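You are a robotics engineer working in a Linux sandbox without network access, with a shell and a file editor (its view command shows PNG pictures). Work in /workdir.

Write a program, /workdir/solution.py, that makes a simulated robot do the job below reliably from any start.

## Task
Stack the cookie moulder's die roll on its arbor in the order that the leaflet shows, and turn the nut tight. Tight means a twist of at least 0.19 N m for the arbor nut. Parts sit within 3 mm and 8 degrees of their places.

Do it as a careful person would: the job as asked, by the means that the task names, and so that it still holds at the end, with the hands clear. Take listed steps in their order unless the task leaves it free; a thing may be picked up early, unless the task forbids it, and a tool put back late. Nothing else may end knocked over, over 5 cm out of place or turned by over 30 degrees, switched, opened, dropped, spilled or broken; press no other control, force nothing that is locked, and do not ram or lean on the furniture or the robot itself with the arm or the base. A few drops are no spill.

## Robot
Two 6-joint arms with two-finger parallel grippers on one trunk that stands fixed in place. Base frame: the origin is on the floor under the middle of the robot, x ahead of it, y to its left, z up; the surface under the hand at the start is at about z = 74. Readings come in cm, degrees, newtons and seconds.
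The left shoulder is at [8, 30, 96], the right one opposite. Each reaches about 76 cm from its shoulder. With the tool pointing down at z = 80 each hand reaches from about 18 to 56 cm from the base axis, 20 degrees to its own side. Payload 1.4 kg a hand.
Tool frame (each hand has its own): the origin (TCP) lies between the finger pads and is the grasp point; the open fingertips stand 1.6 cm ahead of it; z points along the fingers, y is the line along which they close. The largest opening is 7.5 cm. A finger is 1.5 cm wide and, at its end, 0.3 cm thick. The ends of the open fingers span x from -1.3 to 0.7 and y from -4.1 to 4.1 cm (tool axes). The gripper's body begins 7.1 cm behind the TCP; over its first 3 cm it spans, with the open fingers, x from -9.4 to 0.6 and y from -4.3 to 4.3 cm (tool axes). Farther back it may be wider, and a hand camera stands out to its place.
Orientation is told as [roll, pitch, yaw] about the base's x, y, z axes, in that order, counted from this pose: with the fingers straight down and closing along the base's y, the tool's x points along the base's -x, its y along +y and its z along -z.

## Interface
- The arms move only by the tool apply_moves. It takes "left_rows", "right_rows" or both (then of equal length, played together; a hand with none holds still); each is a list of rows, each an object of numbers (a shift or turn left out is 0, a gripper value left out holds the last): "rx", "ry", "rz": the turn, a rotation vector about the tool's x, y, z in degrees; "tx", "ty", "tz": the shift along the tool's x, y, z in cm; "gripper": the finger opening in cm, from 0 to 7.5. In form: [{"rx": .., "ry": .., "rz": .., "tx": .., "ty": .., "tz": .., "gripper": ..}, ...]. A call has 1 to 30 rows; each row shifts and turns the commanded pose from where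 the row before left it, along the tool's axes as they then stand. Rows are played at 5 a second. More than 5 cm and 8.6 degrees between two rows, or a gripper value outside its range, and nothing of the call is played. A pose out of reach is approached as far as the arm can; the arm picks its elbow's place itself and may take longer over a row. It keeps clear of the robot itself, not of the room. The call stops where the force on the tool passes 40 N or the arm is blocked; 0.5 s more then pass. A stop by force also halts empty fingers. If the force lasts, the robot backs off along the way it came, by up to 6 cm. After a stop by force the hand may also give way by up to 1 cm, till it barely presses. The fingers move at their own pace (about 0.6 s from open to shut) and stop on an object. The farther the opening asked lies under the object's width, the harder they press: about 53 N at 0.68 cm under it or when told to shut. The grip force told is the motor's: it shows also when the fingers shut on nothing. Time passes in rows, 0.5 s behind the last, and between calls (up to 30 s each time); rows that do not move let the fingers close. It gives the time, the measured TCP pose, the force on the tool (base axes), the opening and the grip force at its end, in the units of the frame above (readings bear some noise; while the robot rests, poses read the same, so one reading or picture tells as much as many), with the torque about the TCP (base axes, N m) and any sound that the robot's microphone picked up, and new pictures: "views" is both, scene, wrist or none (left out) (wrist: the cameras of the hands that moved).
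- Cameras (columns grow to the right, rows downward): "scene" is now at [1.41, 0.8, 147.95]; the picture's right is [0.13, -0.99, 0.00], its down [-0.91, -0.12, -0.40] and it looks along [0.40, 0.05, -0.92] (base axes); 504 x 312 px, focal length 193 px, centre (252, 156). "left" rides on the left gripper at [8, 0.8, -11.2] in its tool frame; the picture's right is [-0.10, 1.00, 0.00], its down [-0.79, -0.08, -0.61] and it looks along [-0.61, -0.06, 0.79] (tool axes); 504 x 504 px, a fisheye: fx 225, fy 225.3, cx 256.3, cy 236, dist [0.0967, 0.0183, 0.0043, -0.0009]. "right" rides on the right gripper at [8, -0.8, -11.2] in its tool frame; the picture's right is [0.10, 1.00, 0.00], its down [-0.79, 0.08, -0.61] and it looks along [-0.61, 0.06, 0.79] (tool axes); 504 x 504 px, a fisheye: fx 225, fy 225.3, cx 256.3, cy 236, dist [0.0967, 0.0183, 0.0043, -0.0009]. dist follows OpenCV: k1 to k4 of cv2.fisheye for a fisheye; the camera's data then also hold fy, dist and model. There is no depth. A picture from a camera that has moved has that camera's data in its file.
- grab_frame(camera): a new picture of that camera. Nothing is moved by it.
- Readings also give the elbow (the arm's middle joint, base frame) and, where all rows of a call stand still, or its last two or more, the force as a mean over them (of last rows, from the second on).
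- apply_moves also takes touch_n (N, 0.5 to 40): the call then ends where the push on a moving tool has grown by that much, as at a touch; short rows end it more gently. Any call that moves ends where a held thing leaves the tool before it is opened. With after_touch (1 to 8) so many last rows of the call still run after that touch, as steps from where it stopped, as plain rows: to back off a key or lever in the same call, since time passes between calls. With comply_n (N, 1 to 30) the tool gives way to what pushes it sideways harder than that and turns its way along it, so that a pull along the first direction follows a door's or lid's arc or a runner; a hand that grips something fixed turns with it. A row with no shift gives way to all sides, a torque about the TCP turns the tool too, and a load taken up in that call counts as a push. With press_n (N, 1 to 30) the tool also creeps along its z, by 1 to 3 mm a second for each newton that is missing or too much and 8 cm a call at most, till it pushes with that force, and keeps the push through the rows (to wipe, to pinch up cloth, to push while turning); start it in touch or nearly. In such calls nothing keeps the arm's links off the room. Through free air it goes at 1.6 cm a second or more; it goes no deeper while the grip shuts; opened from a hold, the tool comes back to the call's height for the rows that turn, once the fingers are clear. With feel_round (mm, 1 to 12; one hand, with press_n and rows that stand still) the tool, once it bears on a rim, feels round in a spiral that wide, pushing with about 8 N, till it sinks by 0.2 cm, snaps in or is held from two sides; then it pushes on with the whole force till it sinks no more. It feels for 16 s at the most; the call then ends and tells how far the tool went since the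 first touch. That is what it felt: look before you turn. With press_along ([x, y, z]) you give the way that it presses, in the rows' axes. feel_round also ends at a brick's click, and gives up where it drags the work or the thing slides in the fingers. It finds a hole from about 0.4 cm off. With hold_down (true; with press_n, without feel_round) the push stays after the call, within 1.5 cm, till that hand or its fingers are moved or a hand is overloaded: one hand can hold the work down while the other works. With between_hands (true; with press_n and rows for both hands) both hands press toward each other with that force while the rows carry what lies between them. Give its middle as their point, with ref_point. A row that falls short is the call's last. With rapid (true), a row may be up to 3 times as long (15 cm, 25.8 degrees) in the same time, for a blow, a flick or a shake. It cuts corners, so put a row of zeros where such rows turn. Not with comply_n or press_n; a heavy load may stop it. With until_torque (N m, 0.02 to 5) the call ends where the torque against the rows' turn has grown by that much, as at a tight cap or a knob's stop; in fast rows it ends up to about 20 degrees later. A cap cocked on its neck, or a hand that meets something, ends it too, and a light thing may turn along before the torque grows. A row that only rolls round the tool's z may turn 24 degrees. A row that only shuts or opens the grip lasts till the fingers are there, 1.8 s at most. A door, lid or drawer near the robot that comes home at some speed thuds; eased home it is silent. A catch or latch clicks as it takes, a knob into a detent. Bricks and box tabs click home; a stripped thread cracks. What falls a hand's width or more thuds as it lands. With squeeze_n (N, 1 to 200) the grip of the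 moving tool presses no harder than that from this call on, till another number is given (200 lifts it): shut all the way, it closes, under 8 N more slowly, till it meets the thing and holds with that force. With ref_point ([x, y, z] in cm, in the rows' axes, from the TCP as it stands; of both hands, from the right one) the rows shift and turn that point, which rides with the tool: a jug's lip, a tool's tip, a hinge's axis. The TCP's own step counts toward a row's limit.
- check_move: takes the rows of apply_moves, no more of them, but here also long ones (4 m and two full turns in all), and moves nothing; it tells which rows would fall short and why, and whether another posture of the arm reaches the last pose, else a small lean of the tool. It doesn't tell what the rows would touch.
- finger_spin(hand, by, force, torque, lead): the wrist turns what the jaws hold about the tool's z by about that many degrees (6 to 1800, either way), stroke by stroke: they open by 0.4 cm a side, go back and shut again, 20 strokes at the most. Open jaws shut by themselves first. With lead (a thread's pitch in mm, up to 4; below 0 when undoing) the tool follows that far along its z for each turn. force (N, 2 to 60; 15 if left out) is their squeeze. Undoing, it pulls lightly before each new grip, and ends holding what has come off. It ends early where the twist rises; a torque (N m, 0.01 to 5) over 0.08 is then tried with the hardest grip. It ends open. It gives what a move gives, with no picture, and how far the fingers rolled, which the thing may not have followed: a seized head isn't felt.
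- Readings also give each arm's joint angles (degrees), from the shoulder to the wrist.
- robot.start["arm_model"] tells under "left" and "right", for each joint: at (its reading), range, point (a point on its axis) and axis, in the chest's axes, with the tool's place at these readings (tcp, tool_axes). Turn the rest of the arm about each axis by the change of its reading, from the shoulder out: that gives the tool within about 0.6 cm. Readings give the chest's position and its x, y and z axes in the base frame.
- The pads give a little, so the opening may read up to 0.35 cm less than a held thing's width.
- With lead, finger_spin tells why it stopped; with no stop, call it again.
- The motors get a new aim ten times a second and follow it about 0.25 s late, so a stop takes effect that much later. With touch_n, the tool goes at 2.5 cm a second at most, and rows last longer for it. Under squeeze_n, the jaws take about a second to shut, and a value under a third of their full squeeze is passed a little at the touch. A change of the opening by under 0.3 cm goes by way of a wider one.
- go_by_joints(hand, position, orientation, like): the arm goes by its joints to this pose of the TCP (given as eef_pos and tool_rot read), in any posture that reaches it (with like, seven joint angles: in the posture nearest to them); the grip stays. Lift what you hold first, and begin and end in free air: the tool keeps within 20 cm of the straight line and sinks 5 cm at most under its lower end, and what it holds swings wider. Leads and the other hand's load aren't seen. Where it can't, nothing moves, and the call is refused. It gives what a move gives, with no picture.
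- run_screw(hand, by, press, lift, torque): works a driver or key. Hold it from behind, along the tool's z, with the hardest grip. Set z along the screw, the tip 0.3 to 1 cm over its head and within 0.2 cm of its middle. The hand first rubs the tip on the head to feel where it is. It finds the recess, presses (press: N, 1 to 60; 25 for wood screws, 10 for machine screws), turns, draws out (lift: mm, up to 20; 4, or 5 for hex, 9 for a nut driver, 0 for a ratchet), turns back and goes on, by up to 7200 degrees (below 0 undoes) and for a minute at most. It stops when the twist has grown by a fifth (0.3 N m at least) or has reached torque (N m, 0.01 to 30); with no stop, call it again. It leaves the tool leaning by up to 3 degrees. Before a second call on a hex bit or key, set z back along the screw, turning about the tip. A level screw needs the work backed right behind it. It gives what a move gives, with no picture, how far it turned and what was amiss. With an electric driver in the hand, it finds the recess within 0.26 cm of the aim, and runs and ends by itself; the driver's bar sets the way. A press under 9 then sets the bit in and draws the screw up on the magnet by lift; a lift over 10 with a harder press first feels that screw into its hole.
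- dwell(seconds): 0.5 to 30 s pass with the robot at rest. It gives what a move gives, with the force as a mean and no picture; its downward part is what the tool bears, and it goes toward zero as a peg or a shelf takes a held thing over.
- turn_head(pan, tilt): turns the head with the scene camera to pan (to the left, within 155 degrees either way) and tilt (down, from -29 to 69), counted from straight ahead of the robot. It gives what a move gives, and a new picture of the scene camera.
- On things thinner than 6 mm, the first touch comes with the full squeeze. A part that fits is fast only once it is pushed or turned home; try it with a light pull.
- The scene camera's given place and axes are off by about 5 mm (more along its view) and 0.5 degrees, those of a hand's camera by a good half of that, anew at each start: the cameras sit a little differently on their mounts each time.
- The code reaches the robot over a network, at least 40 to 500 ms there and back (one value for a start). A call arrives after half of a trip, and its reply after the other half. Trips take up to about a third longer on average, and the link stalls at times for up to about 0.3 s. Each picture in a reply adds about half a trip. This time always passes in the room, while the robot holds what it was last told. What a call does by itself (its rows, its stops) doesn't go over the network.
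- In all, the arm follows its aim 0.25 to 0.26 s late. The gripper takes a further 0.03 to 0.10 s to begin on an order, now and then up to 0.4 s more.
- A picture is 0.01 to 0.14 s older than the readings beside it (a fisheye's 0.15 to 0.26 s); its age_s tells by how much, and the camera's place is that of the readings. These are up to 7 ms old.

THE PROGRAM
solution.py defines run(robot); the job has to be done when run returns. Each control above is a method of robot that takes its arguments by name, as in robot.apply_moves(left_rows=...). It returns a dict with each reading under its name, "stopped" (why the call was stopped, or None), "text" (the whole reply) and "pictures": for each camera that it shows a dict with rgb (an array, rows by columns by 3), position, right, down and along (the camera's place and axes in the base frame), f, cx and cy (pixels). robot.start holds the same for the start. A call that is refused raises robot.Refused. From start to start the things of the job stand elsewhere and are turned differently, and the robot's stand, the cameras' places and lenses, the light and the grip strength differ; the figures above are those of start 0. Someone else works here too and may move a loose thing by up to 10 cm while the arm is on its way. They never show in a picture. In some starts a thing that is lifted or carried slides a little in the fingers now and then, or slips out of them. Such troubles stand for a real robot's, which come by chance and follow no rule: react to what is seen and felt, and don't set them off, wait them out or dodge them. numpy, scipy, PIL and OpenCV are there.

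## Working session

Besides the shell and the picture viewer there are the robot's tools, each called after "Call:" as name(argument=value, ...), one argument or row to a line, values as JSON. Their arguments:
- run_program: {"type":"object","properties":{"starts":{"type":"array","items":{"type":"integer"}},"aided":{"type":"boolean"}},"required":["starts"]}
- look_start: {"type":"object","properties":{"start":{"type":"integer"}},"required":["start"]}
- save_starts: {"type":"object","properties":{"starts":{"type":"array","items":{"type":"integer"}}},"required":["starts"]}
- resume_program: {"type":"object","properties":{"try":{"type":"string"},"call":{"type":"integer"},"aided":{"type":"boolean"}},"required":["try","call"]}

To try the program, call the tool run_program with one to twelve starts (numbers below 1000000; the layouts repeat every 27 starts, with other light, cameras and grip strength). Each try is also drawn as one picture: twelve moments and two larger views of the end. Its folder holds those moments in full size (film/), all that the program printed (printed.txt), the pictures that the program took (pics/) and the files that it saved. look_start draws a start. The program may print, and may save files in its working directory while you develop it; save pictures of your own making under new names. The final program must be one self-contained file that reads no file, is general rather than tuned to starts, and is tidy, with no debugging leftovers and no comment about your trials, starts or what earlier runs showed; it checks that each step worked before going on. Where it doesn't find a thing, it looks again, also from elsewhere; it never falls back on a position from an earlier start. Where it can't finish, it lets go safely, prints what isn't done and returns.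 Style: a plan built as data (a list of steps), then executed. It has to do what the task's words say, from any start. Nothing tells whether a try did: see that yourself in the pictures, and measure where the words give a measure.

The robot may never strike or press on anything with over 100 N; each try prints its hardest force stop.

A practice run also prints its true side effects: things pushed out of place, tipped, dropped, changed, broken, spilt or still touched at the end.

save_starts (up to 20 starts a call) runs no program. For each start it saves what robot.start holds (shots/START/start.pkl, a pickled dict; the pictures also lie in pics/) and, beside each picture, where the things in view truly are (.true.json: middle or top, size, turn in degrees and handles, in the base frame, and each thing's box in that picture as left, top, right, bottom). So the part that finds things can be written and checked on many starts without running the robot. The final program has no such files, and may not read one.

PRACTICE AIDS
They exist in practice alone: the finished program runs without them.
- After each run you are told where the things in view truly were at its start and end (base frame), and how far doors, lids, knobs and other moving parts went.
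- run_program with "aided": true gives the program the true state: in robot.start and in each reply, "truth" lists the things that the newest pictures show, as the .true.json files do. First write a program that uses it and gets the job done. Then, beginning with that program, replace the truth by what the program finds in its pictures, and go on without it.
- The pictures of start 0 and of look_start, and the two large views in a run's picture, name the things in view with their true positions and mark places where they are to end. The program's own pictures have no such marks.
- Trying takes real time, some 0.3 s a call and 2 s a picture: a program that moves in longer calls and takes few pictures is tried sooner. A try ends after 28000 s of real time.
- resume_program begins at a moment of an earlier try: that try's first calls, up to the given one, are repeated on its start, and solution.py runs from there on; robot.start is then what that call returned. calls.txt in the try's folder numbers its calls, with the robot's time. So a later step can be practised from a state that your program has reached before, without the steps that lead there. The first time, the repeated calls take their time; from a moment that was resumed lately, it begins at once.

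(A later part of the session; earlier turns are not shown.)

```bash
cd /workdir; ls; ls src dev; wc -l src/*; cat src/10_geometry.py src/20_pictures.py
```

```text
dev
pics
runs
shots
solution.py
src
start0
v
dev:
base.py
cal0.pkl
cal1.pkl
calib.py
calib2.py
calib3.py
calib4.py
calib5.py
cam.py
e1.py
e2.py
fing.py
hand.py
harness.py
kin.py
kin0.py
layouts.pkl
mk.sh
resume.py
sheet.py
show.py
t1.py
t2.py
t3.py
t4.py
t5.py
t6.py
t7.py
t8.py
t9.py
tv.py
x1.py
x2.py
x3.py
x4.py

src:
10_geometry.py
20_pictures.py
30_kinematics.py
40_bench.py
45_survey.py
50_arm.py
70_job.py
  115 src/10_geometry.py
  290 src/20_pictures.py
   62 src/30_kinematics.py
   95 src/40_bench.py
  150 src/45_survey.py
  138 src/50_arm.py
  196 src/70_job.py
 1046 total
"""Stack the cookie moulder's die roll on its arbor and turn the nut tight.

Lengths are in cm, angles in degrees, poses are 4 x 4 matrices in the base frame.
"""
import math
from collections import namedtuple

import cv2
import numpy as np
from scipy.ndimage import maximum_filter
from scipy.sparse.csgraph import dijkstra
from scipy.spatial.transform import Rotation

# ---------------------------------------------------------------- the kit and the plan

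# `face` is the top face's radius, `under` the height at which the full radius begins, and `bore`
# the hole's radius (to the flats if it is hexed).
Part = namedtuple("Part", "name radius face height under bore hexed")
GEAR = Part("drive gear", 2.87, 2.72, 1.6, 0.0, 0.9, True)
SPACER = Part("spacer", 2.08, 2.02, 1.2, 0.0, 1.0, False)
BLUE = Part("blue die ring", 2.79, 2.78, 3.0, 0.0, 0.88, True)
WHITE = Part("white die ring", 2.79, 2.78, 3.0, 0.0, 0.88, True)
GREEN = Part("green die ring", 2.79, 2.78, 3.0, 0.0, 0.88, True)
COLLAR = Part("end collar", 2.48, 2.46, 1.4, 0.0, 0.82, False)
NUT = Part("arbor nut", 1.68, 1.63, 2.0, 0.6, 0.45, False)

RING_PANELS = (4, 6, 8)

# The arbor, in heights over its foot. The shaft's corners point along the plate's x.
PLATE_HALF, PLATE_TOP = (3.83, 4.33), 0.62
BOLT_HALF, BOLT_TOP, BOLT_RADIUS = (3.0, 3.5), 1.1, 0.48
BOSS_RADIUS, BOSS_TOP = 1.96, 2.2
SHAFT_RADIUS, SHAFT_TOP = 0.87, 15.6
STUD_RADIUS, STUD_TOP = 0.39, 19.5
BENCH_Z = 74.0

# The leaflet is a sheet that leans back; its frame lies in the middle of its lower edge, x to the back.
LEAFLET_LEAN, LEAFLET_TOP = 30.0, 26.5

# ---------------------------------------------------------------- poses

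X, Y, Z = np.eye(3)
FINGERS_DOWN = np.diag([-1.0, 1.0, -1.0, 1.0])


def shift(offset):
    """The pose (or stack of poses) that only shifts."""
    offset = np.asarray(offset, float)
    pose = np.tile(np.eye(4), offset.shape[:-1] + (1, 1))
    pose[..., :3, 3] = offset
    return pose


def turn(vector):
    """The pose (or stack of poses) that only turns, by a rotation vector."""
    vector = np.asarray(vector, float)
    pose = np.tile(np.eye(4), vector.shape[:-1] + (1, 1))
    matrices = Rotation.from_rotvec(vector.reshape(-1, 3), degrees=True).as_matrix()
    pose[..., :3, :3] = matrices.reshape(vector.shape[:-1] + (3, 3))
    return pose


def turn_about(point, vector):
    return shift(point) @ turn(vector) @ shift(-np.asarray(point, float))


def turn_of(pose):
    return Rotation.from_matrix(pose[:3, :3]).as_rotvec(degrees=True)


def inverse(pose):
    return np.linalg.inv(pose)


def carry(pose, points):
    """Points of a pose's own frame, told in the outer frame."""
    return np.asarray(points, float) @ np.swapaxes(pose[..., :3, :3], -1, -2) + (
        pose[..., None, :3, 3] if pose.ndim > 2 else pose[:3, 3])


def length(vector):
    return np.linalg.norm(vector, axis=-1)


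def unit(vector):
    return vector / np.maximum(length(vector), 1e-9)[..., None]


def heading(vector):
    return math.degrees(math.atan2(vector[1], vector[0]))


def wrap(angle, period=360.0):
    return (angle + period / 2) % period - period / 2


def lean(pose):
    """The angle between a pose's z and the vertical."""
    return math.degrees(math.acos(np.clip(pose[2, 2], -1, 1)))


def span(reach, step):
    count = int(round(reach / step))
    return np.arange(-count, count + 1) * step


def grid(*axes):
    return np.stack(np.meshgrid(*axes, indexing="ij"), -1).reshape(-1, len(axes))


def standing(x, y, yaw=0.0):
    """The pose of a thing that stands on the bench."""
    return shift([x, y, BENCH_Z]) @ turn(yaw * Z)


# ---------------------------------------------------------------- pictures and outlines

# Points on a thing's edges. Seen along `ahead`, the thing lies to the left; `lit` is +1 where it is
# the brighter side, -1 where it is the darker one and 0 where either may be.
Outline = namedtuple("Outline", "points ahead lit weight")
Fit = namedtuple("Fit", "pose found")


def joined(outlines):
    return Outline(*(np.concatenate(field) for field in zip(*outlines)))


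def only(outline, keep):
    return Outline(*(field[keep] for field in outline))


def polyline(corners, per_side, lit=0, weight=1.0):
    corners = np.asarray(corners, float)
    sides = np.diff(corners, axis=0)
    along = (np.arange(per_side) + 0.5) / per_side
    points = (corners[:-1, None] + along[:, None] * sides[:, None]).reshape(-1, 3)
    count = len(points)
    return Outline(points, np.repeat(unit(sides), per_side, 0), np.full(count, lit), np.full(count, weight))


def corners_round(radii, angles, z):
    angles = np.radians(angles)
    return np.stack([radii * np.cos(angles), radii * np.sin(angles), np.full(len(angles), z)], -1)


def circle(radius, z, count, lit=0, weight=1.0, centre=(0, 0, 0)):
    corners = corners_round(radius / math.cos(math.pi / count), np.linspace(0, 360, count + 1), z)
    return polyline(corners + centre, 1, lit, weight)


def flanks(radius, low, high, eye, count, weight=1.0):
    """The two sides of an upright cylinder, as the eye sees them."""
    out = math.degrees(math.acos(min(radius / max(length(eye[:2]), 1e-6), 1.0)))
    sides = []
    for angle, heights in ((heading(eye) + out, (low, high)), (heading(eye) - out, (high, low))):
        sides.append(polyline([corners_round(radius, [angle], z)[0] for z in heights], count, 0, weight))
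    return joined(sides)


def facing(outline, eye):
    """The stretch of a level outline that lies on the eye's side."""
    return only(outline, np.sum(np.cross(outline.ahead, Z) * (eye - outline.points), -1) > 0)


def unhidden(outline, eye, cylinders):
    """What the upright cylinders (radius, low, high) on the z axis leave to be seen."""
    sight = eye - outline.points
    keep = np.ones(len(sight), bool)
    for radius, low, high in cylinders:
        enter, leave = ((z - outline.points[:, 2]) / sight[:, 2] for z in (low, high))
        nearest = -np.sum(outline.points[:, :2] * sight[:, :2], -1) / np.sum(sight[:, :2] ** 2, -1)
        nearest = np.clip(nearest, np.maximum(enter, 0), np.maximum(leave, 0))
        distance = length((outline.points + nearest[:, None] * sight)[:, :2])
        keep &= (leave < 0.005) | (distance > radius + 0.12)
    return only(outline, keep)


def part_outline(part, eye, turned=True):
    """A part's edges; with `turned` false, only what doesn't depend on how it is turned."""
    dark = 0 if part is SPACER else -1
    if part.hexed and turned:
        corners = corners_round(part.bore / math.cos(math.pi / 6), np.arange(30, 391, 60), part.height)
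        bore = polyline(corners, 4, dark)
    else:
        bore = circle(part.bore * (1.05 if part.hexed else 1), part.height, 20, dark)
    if part is GEAR and turned:
        angles = (np.arange(25)[:, None] * 15 + [-4.2, -2.2, 2.2, 4.2]).ravel()[:97]
        teeth = polyline(corners_round(np.resize([2.58, 2.83, 2.83, 2.58], 97), angles, part.height), 1, 0, 0.6)
        return joined([bore, teeth, flanks(part.radius, 0, part.height, eye, 4)])
    return joined([bore, circle(part.face, part.height, 48),
                   facing(circle(part.radius, part.under, 28, 0, 0.4), eye),
                   flanks(part.radius, part.under, part.height, eye, 3, 0.5)])


def stack_cylinders(stack):
    """The arbor and the parts on it as (radius, low, high)."""
    cylinders = [(BOSS_RADIUS, PLATE_TOP, BOSS_TOP), (SHAFT_RADIUS, BOSS_TOP, STUD_TOP - 2)]
    for count, part in enumerate(stack):
        cylinders.append((part.radius, seat(stack[:count]), seat(stack[:count + 1])))
    return cylinders


def seat(stack):
    """The height over the arbor's foot at which the next part comes to sit."""
    return BOSS_TOP + sum(part.height for part in stack)


def foot_outline(eye, stack):
    corners = np.array([(1, 1), (-1, 1), (-1, -1), (1, -1), (1, 1)])
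    pieces = [polyline(np.c_[corners * PLATE_HALF, np.full(5, PLATE_TOP)], 10, 0, 0.4)]
    pieces += [circle(BOLT_RADIUS, BOLT_TOP, 10, 1, 1.0, (x, y, 0)) for x, y in corners[:4] * BOLT_HALF]
    if not stack:
        pieces.append(circle(BOSS_RADIUS, BOSS_TOP - 0.15, 20, 1, 0.6))
    return unhidden(joined(pieces), eye, stack_cylinders(stack))


def top_outline(eye, stack):
    pieces = [circle(STUD_RADIUS, STUD_TOP, 14, 1, 1.5), flanks(STUD_RADIUS, STUD_TOP - 1.8, STUD_TOP, eye, 4, 0.4)]
    for count, part in enumerate(stack):
        if part not in (GEAR, SPACER, NUT) and count >= len(stack) - 2:
            rim = circle(part.radius, seat(stack[:count + 1]), 40, 0, 0.8)
            pieces.append(unhidden(rim, eye, stack_cylinders(stack) + [(STUD_RADIUS, SHAFT_TOP, STUD_TOP)]))
    return joined(pieces)


def finger_outline(opening):
    """The two fingers' edges in the tool frame, as the hand's camera sees them."""
    edge = np.array([(0.6, 1.65, -3.3), (0.6, 0.75, -1), (0.6, 0.5, 0), (0.6, 0.35, 1.2), (0.6, 0.15, 1.45),
                     (-0.1, 0, 1.5), (-0.8, 0, 1), (-1.55, 0, 0), (-3.1, 0, -2)]) + opening / 2 * Y
    return joined([polyline(edge, 4, -1), polyline((edge * [1, -1, 1])[::-1], 4, -1)])


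class Picture:
    """A camera's picture and the means to lay outlines over it."""

    def __init__(self, shot, pose=None):
        if pose is None:
            pose = shift(shot["position"])
            axes = np.array([shot["right"], shot["down"], shot["along"]]).T
            pose[:3, :3] = Rotation.from_matrix(axes).as_matrix()
        self.pose = pose
        self.focal = np.array([shot["f"], shot.get("fy", shot["f"])])
        self.centre = np.array([shot["cx"], shot["cy"]], float)
        self.bend = shot["dist"] if shot.get("model") == "fisheye" else None
        self.rgb = cv2.GaussianBlur(np.asarray(shot["rgb"], np.float32), (0, 0), 0.5)
        self.clear = np.zeros(self.rgb.shape[:2], np.uint8)
        self.clear[2:-2, 2:-2] = 1
        if self.bend is not None:
            rows, columns = np.indices(self.clear.shape)
            self.clear[np.hypot(columns - self.centre[0], rows - self.centre[1]) > 1.2 * self.focal[0]] = 0
        self.slopes = {}

    def eye(self, pose):
        """Where the camera is in a thing's own frame."""
        return (inverse(pose) @ self.pose)[:3, 3]

    def pixels(self, points):
        seen = (np.asarray(points, float) - self.pose[:3, 3]) @ self.pose[:3, :3]
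        if self.bend is None:
            return seen[..., :2] / np.maximum(seen[..., 2:], 1e-3) * self.focal + self.centre
        off_axis = np.maximum(np.hypot(seen[..., 0], seen[..., 1]), 1e-9)
        angle = np.arctan2(off_axis, seen[..., 2])
        bent = angle * np.polyval([*self.bend[::-1], 1.0], angle ** 2)
        return seen[..., :2] * (bent / off_axis)[..., None] * self.focal + self.centre

    def hide(self, points):
        """Leave out what lies behind the hull of these points."""
        hull = cv2.convexHull(np.round(self.pixels(points)).astype(np.int32))
        cv2.fillConvexPoly(self.clear, hull, 0)
        cv2.polylines(self.clear, [hull], True, 0, 3)

    def cells(self, pixels):
        """Row and column of the nearest pixel."""
        return (np.clip(pixels[..., 1] + 0.5, 0, self.clear.shape[0] - 1).astype(int),
                np.clip(pixels[..., 0] + 0.5, 0, self.clear.shape[1] - 1).astype(int))

    def sees(self, points):
        return self.clear[self.cells(self.pixels(points))] > 0

    def sample(self, pixels):
        table = np.atleast_2d(pixels[..., 0]).astype(np.float32), np.atleast_2d(pixels[..., 1]).astype(np.float32)
        found = cv2.remap(self.rgb, *table, cv2.INTER_LINEAR, borderMode=cv2.BORDER_REPLICATE)
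        return found.reshape(pixels.shape[:-1] + (3,))

    def colours(self, points):
        return self.sample(self.pixels(points))

    def trace(self, outline, poses):
        """An outline's pixels, and the direction into the thing at each."""
        pixels = self.pixels(carry(poses, outline.points))
        ahead = unit(self.pixels(carry(poses, outline.points + 0.01 * outline.ahead)) - pixels)
        return pixels, ahead[..., ::-1] * [1, -1]

    def scores(self, outline, poses, blur):
        """For each pose, how well the outline runs along edges of the picture (at most 1)."""
        if blur not in self.slopes:
            smooth = np.log(cv2.GaussianBlur(self.rgb, (0, 0), blur) + 25)
            scale = (blur + 0.7) / 8 * self.clear[..., None]
            self.slopes[blur] = [cv2.Sobel(smooth, -1, *order) * scale for order in ((1, 0), (0, 1))]
        results = []
        for first in range(0, len(poses), 2000):
            pixels, inward = self.trace(outline, poses[first:first + 2000])
            right, down = (slope[self.cells(pixels)] for slope in self.slopes[blur])
            across = right * inward[..., :1] + down * inward[..., 1:]
            along = right * inward[..., 1:] - down * inward[..., :1]
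            rise = np.where(outline.lit == 0, length(across), outline.lit * across.sum(-1) / math.sqrt(3))
            results.append((np.tanh(rise / 0.2) - 0.7 * np.tanh(length(along) / 0.2)) @ outline.weight)
        return np.concatenate(results) / outline.weight.sum()

    def best(self, outline, poses, blur):
        return poses[np.argmax(self.scores(outline, poses, blur))]

    def edges(self, pixels, inward, lit, reach):
        """How far inward of each pixel the nearest good edge lies, and its contrast."""
        steps = span(reach + 1.5, 0.25)
        profile = self.sample(pixels[:, None] + steps[:, None] * inward[:, None])
        change, steps = profile[:, 6:] - profile[:, :-6], steps[3:-3]
        rise = np.where(lit[:, None] == 0, length(change), lit[:, None] * change.sum(-1) / math.sqrt(3))
        crest = (rise >= maximum_filter(rise, (1, 5))) & (np.abs(steps) <= reach) & (rise > 0)
        merit = crest * np.sqrt(np.abs(rise)) * np.exp(-0.5 * (steps / reach) ** 2)
        rows, peak = np.arange(len(rise)), np.argmax(merit, 1)
        height = np.where(crest[rows, peak], rise[rows, peak], 0)
        mass = np.maximum(rise - 0.6 * height[:, None], 0) * (np.abs(steps - steps[peak, None]) <= 1)
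        offset = mass @ steps / np.maximum(mass.sum(1), 1e-6)
        return offset, height / (profile[rows, peak + 3].mean(-1) + 25)

    def fit(self, outline_at, start, doubt, expected=None, reaches=(3, 2.5, 2, 1.5, 1.5, 1.2)):
        """Lay an outline onto the picture's edges.

        `doubt` tells how far the pose may turn about, and shift along, the axes of `expected`.
        """
        pose, expected = start, start if expected is None else expected
        nudges = np.array([turn(0.01 * axis) for axis in (X, Y, Z)] + [shift(0.01 * axis) for axis in (X, Y, Z)])
        stiffness = np.diag(1 / np.square(doubt, dtype=float))
        found = 0.0
        for reach in reaches:
            whole = outline_at(self.eye(pose))
            outline = only(whole, self.sees(carry(pose, whole.points)))
            if len(outline.points) < 0.35 * len(whole.points):
                return Fit(pose, 0.0)
            pixels, inward = self.trace(outline, pose)
            offset, contrast = self.edges(pixels, inward, outline.lit, reach)
            moves = self.pixels(carry(pose @ nudges, outline.points)) - pixels
            slope = np.sum(moves * inward, -1).T / 0.01
            trust = outline.weight * np.clip(contrast / 0.15, 0, 1) ** 2 / 0.5 ** 2
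            away = inverse(expected) @ pose
            away, step = np.r_[turn_of(away), away[:3, 3]], np.zeros(6)
            for _ in range(5):
                weight = trust / (1 + ((offset - slope @ step) / (0.3 * reach)) ** 2)
                step = np.linalg.solve(slope.T * weight @ slope + stiffness,
                                       slope.T * weight @ offset - stiffness @ away)
            pose = pose @ shift(step[3:]) @ turn(step[:3])
            found = np.average((np.abs(offset - slope @ step) < 0.8) & (contrast > 0.05), weights=outline.weight)
        return Fit(pose, found)


def fit_arbor(picture, expected, stack, rough):
    """The arbor's pose in a hand camera's picture; `rough` widens the search for a first look."""
    eye, foot = picture.pose[:3, 3], expected[:3, 3]
    sight = unit(foot - eye)
    across = unit(np.cross(sight, Z))
    axes = np.array([across, np.cross(sight, across), sight])
    swing, roll, stretch = (11, 9, 0.08) if rough else (3.5, 2.5, 0.03)
    turns = turn_about(eye, grid(span(swing, 0.5), span(swing, 0.5), span(roll, 3 if rough else 2.5)) @ axes)
    poses = np.concatenate([turns @ shift(k * (foot - eye)) @ expected for k in span(stretch, stretch)])
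    start = picture.best(foot_outline(picture.eye(expected), stack), poses, 1.6)
    doubt = (4, 4, 6, 2, 2, 2) if rough else (0.8, 0.8, 2, 1, 1, 1)
    start = picture.fit(lambda at: foot_outline(at, stack), start, doubt, expected).pose
    leans = start @ turn(grid(span(4 if rough else 2, 0.2), span(4 if rough else 2, 0.2), [0]))
    start = picture.best(top_outline(picture.eye(start), stack), leans, 1.2)
    pose = picture.fit(lambda at: joined([foot_outline(at, stack), top_outline(at, stack)]), start, doubt, expected).pose
    return Fit(pose, min(picture.fit(lambda at: piece(at, stack), pose, np.full(6, 1e-3), reaches=(1.2,)).found
                         for piece in (foot_outline, top_outline)))


def fit_part(picture, part, expected, offsets, doubt):
    """A part's pose in a hand camera's picture, sought at these offsets from the expected one."""
    plain = part_outline(part, picture.eye(expected), turned=False)
    start = picture.best(plain, expected @ offsets, 1.6)
    fit = picture.fit(lambda eye: part_outline(part, eye, turned=False), start, doubt, expected)
    if not part.hexed:
        return fit
    spins = turn(span(30, 1)[:, None] * Z)
    shifts = shift(grid(span(0.1, 0.05), span(0.1, 0.05), [0]))
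    spin, nudge = divmod(np.argmax(picture.scores(part_outline(part, picture.eye(fit.pose)),
                                                  (fit.pose @ shifts @ spins[:, None]).reshape(-1, 4, 4), 0.7)),
                         len(shifts))
    return picture.fit(lambda eye: part_outline(part, eye), fit.pose @ shifts[nudge] @ spins[spin],
                       (*doubt[:2], 10, *doubt[3:]), expected @ spins[spin], (1.5, 1.5, 1.2, 1.2))


def fit_fingers(picture, tool, opening):
    """Where the tool truly is before its own camera."""
    outline = finger_outline(opening)
    start = picture.best(outline, tool @ shift(grid(span(0.7, 0.1), span(0.7, 0.1), span(0.6, 0.2))), 1.2)
    return picture.fit(lambda eye: outline, start, (0.3, 0.3, 0.3, 0.3, 0.3, 0.3), tool)


def hide_hand(picture, tool, opening):
    finger = np.array([(0.6, 0.4, 1.5), (-0.8, 0, 1.1), (-0.1, 0, 1.55), (-6, 0, -6), (0.6, 2.6, -5.5), (0.6, 0, -7)])
    for side in (1, -1):
        picture.hide(carry(tool, (finger + opening / 2 * Y) * [1, side, 1]))
    picture.hide(carry(tool, grid([-9, 0.6], [-5, 0, 5], [-6.6, -16])))
```

```bash
cd /workdir; cat src/30_kinematics.py src/40_bench.py src/45_survey.py
```

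```text
# ---------------------------------------------------------------- how an arm is built

SIDES = {"left": 1, "right": -1}
LIMITS = np.array([(-148, 173), (-88, 118), (20, 175), (-88, 88), (2, 178), (-118, 118)], float)
UPPER_ARM, FOREARM, WRIST, HAND = 26.4, np.array([-6, 0, 24.5]), 7.4, np.array([4.4, 0, 16.63])
CAMERA = np.array([8.0, 0, -11.1])
TRUNK_RADIUS = 9.0
DRAG = np.array([0.23, 0.55, 0.55, 0.65, 0.4, 0.4])     # how far friction holds each joint behind its aim
LEVER = np.array([0.85, 0.85, 0.6, 0.4, 0.3, 0.1])      # about how far each joint's degree takes the tool
READY = np.array([0.0, -20, 110, 60, 90, 0])
PARKED = np.array([-35.0, -20, 110, 60, 90, 0])


def shoulder(side):
    return np.array([6.0, 30.0 * SIDES[side], 96.0])


def links(side, angles):
    """The poses of forearm, wrist and tool at these joint angles."""
    sign = SIDES[side]
    swing, raise_, bend, nod, roll, spin = np.moveaxis(np.asarray(angles, float)[..., None], -2, 0)
    upper = shift(shoulder(side)) @ turn(-sign * swing * Z) @ shift(2 * X) @ turn(raise_ * Y)
    fore = upper @ shift(UPPER_ARM * Z) @ turn(bend * Y)
    wrist = fore @ shift(FOREARM) @ turn((nod - 180) * Y) @ shift(-WRIST * Z)
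    return fore, wrist, wrist @ turn(sign * (roll - 90) * X) @ FINGERS_DOWN @ turn(-sign * spin * Z) @ shift(HAND)


def tool_at(side, angles):
    return links(side, angles)[-1]


def angles_for(side, tool):
    """The joint angles for a tool pose (or stack of them); out of reach, the elbow's is under its limit."""
    sign = SIDES[side]
    centre = (tool @ shift(-HAND))[..., :3, 3] - shoulder(side)
    swing = np.degrees(np.arctan2(centre[..., 1], centre[..., 0]))
    level = turn(-swing[..., None] * Z) @ tool
    nod = np.arctan2(-level[..., 0, 2], -level[..., 2, 2])
    roll = np.degrees(np.arcsin(np.clip(level[..., 1, 2], -1, 1)))
    out, up = length(centre[..., :2]) - 2 + WRIST * np.sin(nod), centre[..., 2] + WRIST * np.cos(nod)
    fore = length(FOREARM)
    bend = np.arccos(np.clip((out ** 2 + up ** 2 - UPPER_ARM ** 2 - fore ** 2) / (2 * UPPER_ARM * fore), -1, 1))
    raise_ = np.degrees(np.arctan2(out, up) - np.arctan2(fore * np.sin(bend), UPPER_ARM + fore * np.cos(bend)))
    bend, nod = np.degrees(bend + math.atan2(-FOREARM[0], FOREARM[2])), np.degrees(nod)
    rest = inverse(turn(nod[..., None] * Y) @ turn(roll[..., None] * X) @ FINGERS_DOWN) @ level
    spin = np.degrees(np.arctan2(rest[..., 1, 0], rest[..., 0, 0]))
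    return np.stack([-sign * swing, raise_, bend, nod + 180 - raise_ - bend, 90 + sign * roll, -sign * spin], -1)


def leeway(angles):
    """How far the joints are from their nearest limit."""
    return np.minimum(angles - LIMITS[:, 0], LIMITS[:, 1] - angles).min(-1)


def jacobian(side, angles, point):
    """Shift (m) of a point that rides with the tool, and the tool's turn (rad), for each joint's radian."""
    tool = tool_at(side, angles)
    moves = tool_at(side, angles + 0.01 * np.eye(6)) @ inverse(tool)
    shifts = (moves[:, :3, :3] @ point + moves[:, :3, 3] - point) / 100
    return np.c_[shifts, Rotation.from_matrix(moves[:, :3, :3]).as_rotvec()].T / math.radians(0.01)


# ---------------------------------------------------------------- what stands where

# Balls (x, y, z, radius) that enclose the arm's pieces, each in the piece's own frame.
FINGER_BALLS = np.array([(0.1, 0.15, 1.1, 0.5), (-0.3, 0.2, 0.3, 0.85), (-0.8, 0.5, -1.2, 1.2), (-1.2, 0.9, -3, 1.6),
                         (-1, 1.3, -5.3, 1.8), (-3.5, 1.3, -5.3, 1.8), (-6.5, 1.0, -6.6, 1.6)])
BODY_BALLS = np.array([(x, y, -8.9, 1.9) for x in (-1.2, -4.4, -7.6) for y in (-3.2, 0, 3.2)]
                      + [(-4.4, 0, -12, 3.1), (-4.4, 0, -16, 3.3), (8.9, 0, -12.2, 2.7), (5, 0, -12.6, 1.5)])
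WRIST_BALLS = np.array([(0, 0, 0, 3.5), (3.5, 0, 0, 3.3), (7, 0, 0, 3.3), (4, 0, 4.5, 3.3), (0, 0, 7.4, 3.8)])
FOREARM_BALLS = np.array([(-6, 0, z, 3.8) for z in (4, 8, 12, 16, 20)])
OPEN = 7.5

Loose = namedtuple("Loose", "part pose")
Load = namedtuple("Load", "part grip")


def hand_balls(opening, load):
    finger = FINGER_BALLS + [0, opening / 2, 0, 0]
    balls = [finger, finger * [1, -1, 1, 1], BODY_BALLS]
    if load:
        half = load.part.height / 2
        ring = corners_round(load.part.radius - half, np.arange(0, 360, 45), half)
        balls.append(np.c_[carry(load.grip, ring), np.full(len(ring), half)])
    return np.concatenate(balls)


class Bench:
    """The arbor with its stack, the loose parts and the leaflet, as last seen."""

    def __init__(self):
        self.arbor = self.leaflet = None
        self.stack, self.loose = [], []

    def columns(self, but=None):
        """The things in the way as upright cylinders (x, y, radius, top)."""
        foot = self.arbor[:2, 3]
        columns = [(*foot, 5.5, BENCH_Z + BOLT_TOP), (*foot, STUD_RADIUS, BENCH_Z + STUD_TOP)]
        columns += [(*foot, radius, BENCH_Z + top) for radius, _, top in stack_cylinders(self.stack)]
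        for thing in self.loose:
            if thing is not but:
                columns.append((*thing.pose[:2, 3], thing.part.radius, BENCH_Z + thing.part.height))
        return np.array(columns)

    def clearance(self, side, angles, opening=OPEN, load=None, but=None, floor=BENCH_Z):
        """How far the arm stays from everything, for each row of joint angles."""
        pieces = list(zip(links(side, np.atleast_2d(angles)), (FOREARM_BALLS, WRIST_BALLS, hand_balls(opening, load))))
        centres = np.concatenate([carry(pose, balls[:, :3]) for pose, balls in pieces], 1)
        radii = np.concatenate([balls[:, 3] for _, balls in pieces])
        columns = self.columns(but)
        beyond = np.stack([length(centres[..., None, :2] - columns[:, :2]) - columns[:, 2],
                           centres[..., 2:] - columns[:, 3]], -1)
        gaps = [(length(np.maximum(beyond, 0)) + np.minimum(beyond.max(-1), 0)).min(-1), centres[..., 2] - floor]
        behind, _, up = np.moveaxis(carry(inverse(self.leaflet), centres), -1, 0)
        slope = math.radians(LEAFLET_LEAN)
        gaps.append(np.maximum(up * math.sin(slope) - behind * math.cos(slope), up - LEAFLET_TOP))
        gaps.append(length(centres[..., :2]) - TRUNK_RADIUS)
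        return (np.min(gaps, 0) - radii).min(-1)

    def route(self, side, start, goal, opening, load, margin):
        """Joint angles to pass through from start to goal, or None."""
        nodes = np.concatenate([[start, goal], escapes(side, start), escapes(side, goal), [READY]])
        room = self.clearance(side, nodes, opening, load)
        keep = (leeway(nodes) > 1) & (room > margin)
        keep[:2] = True
        nodes, room = nodes[keep], np.minimum(room[keep] - 0.1, margin)
        places = tool_at(side, nodes)[:, :3, 3]
        cost = length(places[:, None] - places) + 0.2 * np.abs(nodes[:, None] - nodes).max(-1) + 3
        free = set()
        while True:
            total, before = dijkstra(cost, indices=0, return_predecessors=True)
            if np.isinf(total[1]):
                return None
            way = [1]
            while way[0]:
                way.insert(0, before[way[0]])
            for a, b in zip(way, way[1:]):
                if (a, b) not in free:
                    steps = np.linspace(nodes[a], nodes[b], int(cost[a, b]))
                    walked = np.linspace(0, cost[a, b], len(steps))
                    needed = np.minimum(np.minimum(room[a] + 0.25 * walked, room[b] + 0.25 * walked[::-1]), margin)
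                    if (self.clearance(side, steps, opening, load) < needed).any():
                        cost[a, b] = cost[b, a] = np.inf
                        break
                    free.add((a, b))
            else:
                return nodes[way]


def escapes(side, angles):
    """Postures above, behind and beside this one, with the tool turned as it is."""
    tool = tool_at(side, angles)
    inward = unit((shoulder(side) - tool[:3, 3]) * [1, 1, 0])
    steps = grid([0, 6, 13], [-9, 0, 9], [0, 5, 11, 17, 23]) @ np.array([inward, np.cross(Z, inward), Z])
    return angles_for(side, shift(steps) @ tool)


# ---------------------------------------------------------------- the view from the head

CELL = 0.25     # the mesh of the bench's map


def bench_map(picture, xs, ys, height):
    """The log colours that the picture shows on a level plane over the bench."""
    points = grid(xs, ys, [BENCH_Z + height]).reshape(len(xs), len(ys), 3)
    return np.log(picture.colours(points) + 12), points


def peaks(score, count):
    """The cells of the highest local peaks."""
    cells = np.argwhere(score == maximum_filter(score, 13))
    return cells[np.argsort(-score[tuple(cells.T)])[:count]]


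def find_arbor(picture):
    """The arbor is a dark plate with four bright bolts and a bright boss."""
    colours, points = bench_map(picture, np.arange(15, 85, CELL), np.arange(-65, 65, CELL), PLATE_TOP + 0.3)
    grey, steps = np.ascontiguousarray(colours.min(-1)), span(6.5, CELL)
    yaws, scores = np.arange(-90, 90, 5), []
    for yaw in yaws:
        local = np.abs(carry(turn(-yaw * Z), grid(steps, steps, [0]))[:, :2])
        bright = (length(local - BOLT_HALF) < BOLT_RADIUS + 0.1) | (length(local) < BOSS_RADIUS - 0.2)
        model = np.where(bright, 0.6, np.where((local < PLATE_HALF).all(-1), -0.4, 0)).reshape(len(steps), -1)
        model = cv2.GaussianBlur(model.astype(np.float32), (0, 0), 1)
        scores.append(np.pad(cv2.matchTemplate(grey, model, cv2.TM_CCOEFF_NORMED), len(steps) // 2))
    scores, fits = np.array(scores), []
    for row, column in peaks(scores.max(0), 6):
        for quarter in (0, 90):
            start = standing(*points[row, column, :2], yaws[np.argmax(scores[:, row, column])] + quarter)
            pose = picture.fit(lambda eye: foot_outline(eye, []), start, (0.01, 0.01, 5, 1, 1, 0.01),
                               reaches=(1.5, 1.2, 1.2)).pose
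            edges = picture.scores(foot_outline(picture.eye(pose), []), pose[None], 0.5)[0]
            fits.append(Fit(standing(*pose[:2, 3], heading(pose[:2, 0])), edges + scores[:, row, column].max()))
    return max(fits, key=lambda fit: fit.found)


def on_leaflet(spots):
    """Points of the leaflet's frame, from how far left of its middle and up its sheet they are."""
    return carry(turn(LEAFLET_LEAN * Y), np.c_[np.zeros(len(spots)), spots])


def panel(number):
    """The middle of the part that one of the leaflet's twelve panels shows."""
    return np.array([15.3 - 10.2 * ((number - 1) % 4), 22.9 - 8.6 * ((number - 1) // 4)])


def find_leaflet(picture, arbor):
    """The leaflet is told by its blank margins and the dark figures that every kit's leaflet has."""
    frame = grid([-3.2, 0, 3.2], [-3.6, -0.9, 1.8])
    dark = np.concatenate([panel(12) + np.delete(frame, 4, 0), panel(2) + grid([-1.6, 0, 1.6], [0]),
                           panel(9) + grid([-1.6, 0, 1.6], [0]), panel(11) + grid([0], [-3.5, -2, 1, 2]),
                           [panel(1) - [0, 3.3], panel(10)]])
    blank = np.concatenate([panel(number) + grid([-3.3, 3.3], [-1, 0.7]) for number in range(1, 12)]
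                           + [panel(12) + grid([-4.7, 4.7], [-2.5, 0.7])])
    spots = on_leaflet(np.concatenate([dark, blank]))

    def best(poses):
        grey = np.concatenate([np.log(picture.colours(carry(batch, spots)).mean(-1) + 12)
                               for batch in np.array_split(poses, len(poses) // 5000 + 1)])
        paper = np.median(grey[:, len(dark):], 1)[:, None]
        scores = (np.clip(paper - grey[:, :len(dark)], -0.3, 0.6).mean(1)
                  - np.minimum(np.abs(paper - grey[:, len(dark):]), 0.5).mean(1))
        return Fit(poses[np.argmax(scores)], scores.max())

    sides = np.array([yaw for yaw in range(0, 360, 90) if (arbor @ turn(yaw * Z))[0, 0] > 0.1])
    yaws = (sides[:, None] + span(8, 2)).reshape(-1, 1)
    rough = best((arbor @ turn(yaws * Z)[:, None] @ shift(grid(np.arange(6, 28), span(20, 1), [0]))).reshape(-1, 4, 4))
    spins = turn(span(2, 0.5)[:, None] * Z)[:, None]
    return best((rough.pose @ spins @ shift(grid(span(1, 0.25), span(1, 0.25), [0]))).reshape(-1, 4, 4))


def tint(colour):
    """How blue, green, red and yellow a log colour is."""
    red, green, blue = np.moveaxis(colour, -1, 0)
    return {BLUE: blue - red - np.maximum(green - blue, 0) * 3, GREEN: 2 * green - red - blue - np.maximum(
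        np.maximum(red, blue) - green + 0.1, 0) * 5, COLLAR: red - green - np.abs(green - blue),
            NUT: green - blue - np.maximum(red - green - 0.35, 0) - np.maximum(green - red, 0) * 5}


def read_leaflet(picture, leaflet):
    """Which die ring each of the leaflet's ring panels shows."""
    tints = {}
    for number in RING_PANELS:
        ring, paper = (np.log(np.median(picture.colours(carry(leaflet, on_leaflet(panel(number) + spots))), 0) + 12)
                       for spots in (grid(span(1.2, 0.6), span(0.8, 0.4)), grid([-3.3, 3.3], span(1, 0.5))))
        tints[number] = tint(ring - paper)
    shown = {max(tints, key=lambda number: tints[number][ring]): ring for ring in (BLUE, GREEN)}
    if len(shown) < 2 or any(tints[number][ring] < 0.25 for number, ring in shown.items()):
        return None
    return {number: shown.get(number, WHITE) for number in RING_PANELS}


def find_parts(picture, bench):
    """Everything near the arbor that looks like a loose part, as (score, part, pose), best first."""
    foot = bench.arbor[:3, 3]
    xs, ys = foot[0] + span(42, CELL), foot[1] + span(42, CELL)
    colours, points = bench_map(picture, xs, ys, 2.0)
    local = carry(inverse(bench.leaflet), points)
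    allowed = (length((points - foot)[..., :2]) < 42) & ((local[..., 0] < 1.5) | (np.abs(local[..., 1]) > 21.5))
    allowed &= picture.sees(points)
    bare = np.median(colours[allowed & (length((points - foot)[..., :2]) < 20)], 0)
    grey = cv2.GaussianBlur(colours.max(-1), (0, 0), 0.8)
    round_about = [np.roll(grey, np.round(step[:2] / CELL).astype(int), (0, 1))
                   for step in corners_round(1.3, np.arange(0, 360, 30), 0)]
    holes = np.where(allowed, np.sort(round_about, 0)[3] - grey, -1)
    found = []
    for row, column in peaks(holes, 45):
        sight = points[row, column] - picture.pose[:3, 3]
        for part in (GEAR, SPACER, BLUE, WHITE, GREEN, COLLAR, NUT):
            place = points[row, column] + sight * (part.height - 2.0) / sight[2]
            pose = standing(*place[:2])
            outline = part_outline(part, picture.eye(pose), turned=False)
            poses = pose @ shift(grid(span(0.5, 0.125), span(0.5, 0.125), [0]))
            edges = picture.scores(outline, poses, 0.5)
            pose = poses[np.argmax(edges)]
            score = edges.max() + likeness(picture, part, pose, bare) + min(holes[row, column], 0.3)
            if length(pose[:2, 3] - foot[:2]) > 3.5:
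                found.append((score, part, pose))
    return sorted(found, key=lambda candidate: -candidate[0])


def likeness(picture, part, pose, bare):
    """How well the colours of a face and of the bench round it fit this part (0 at best)."""
    def colour(radius, z):
        return np.log(np.median(picture.colours(carry(pose, corners_round(radius, np.arange(0, 360, 15), z))), 0) + 12)
    face, around = colour((part.face + part.bore) / 2 + 0.1, part.height) - bare, colour(part.radius + 1.6, 0.5) - bare
    tints, light = tint(face), face.mean() - around.mean()
    if part is NUT:
        miss = max(0.25 - tints[NUT], 0)
    elif part in tints:
        miss = 2 * max(0.35 - tints[part], 0)
    else:
        miss = 2 * max(max(tints.values()) - 0.15, 0) + 2 * max(
            {GEAR: light + 0.2, SPACER: -0.3 - light, WHITE: 0.25 - light}[part], 0)
    return -miss - 2 * max(np.ptp(around) - 0.12, 0)


def choose_parts(candidates, wanted):
    """The best candidates for the wanted parts, no two in one place."""
    wanted, chosen = list(wanted), []
    for score, part, pose in candidates:
        if score > 0.3 and all(length(pose[:2, 3] - other.pose[:2, 3]) > 3.3 for other in chosen) and part in wanted:
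            wanted.remove(part)
            chosen.append(Loose(part, pose))
    return chosen
```

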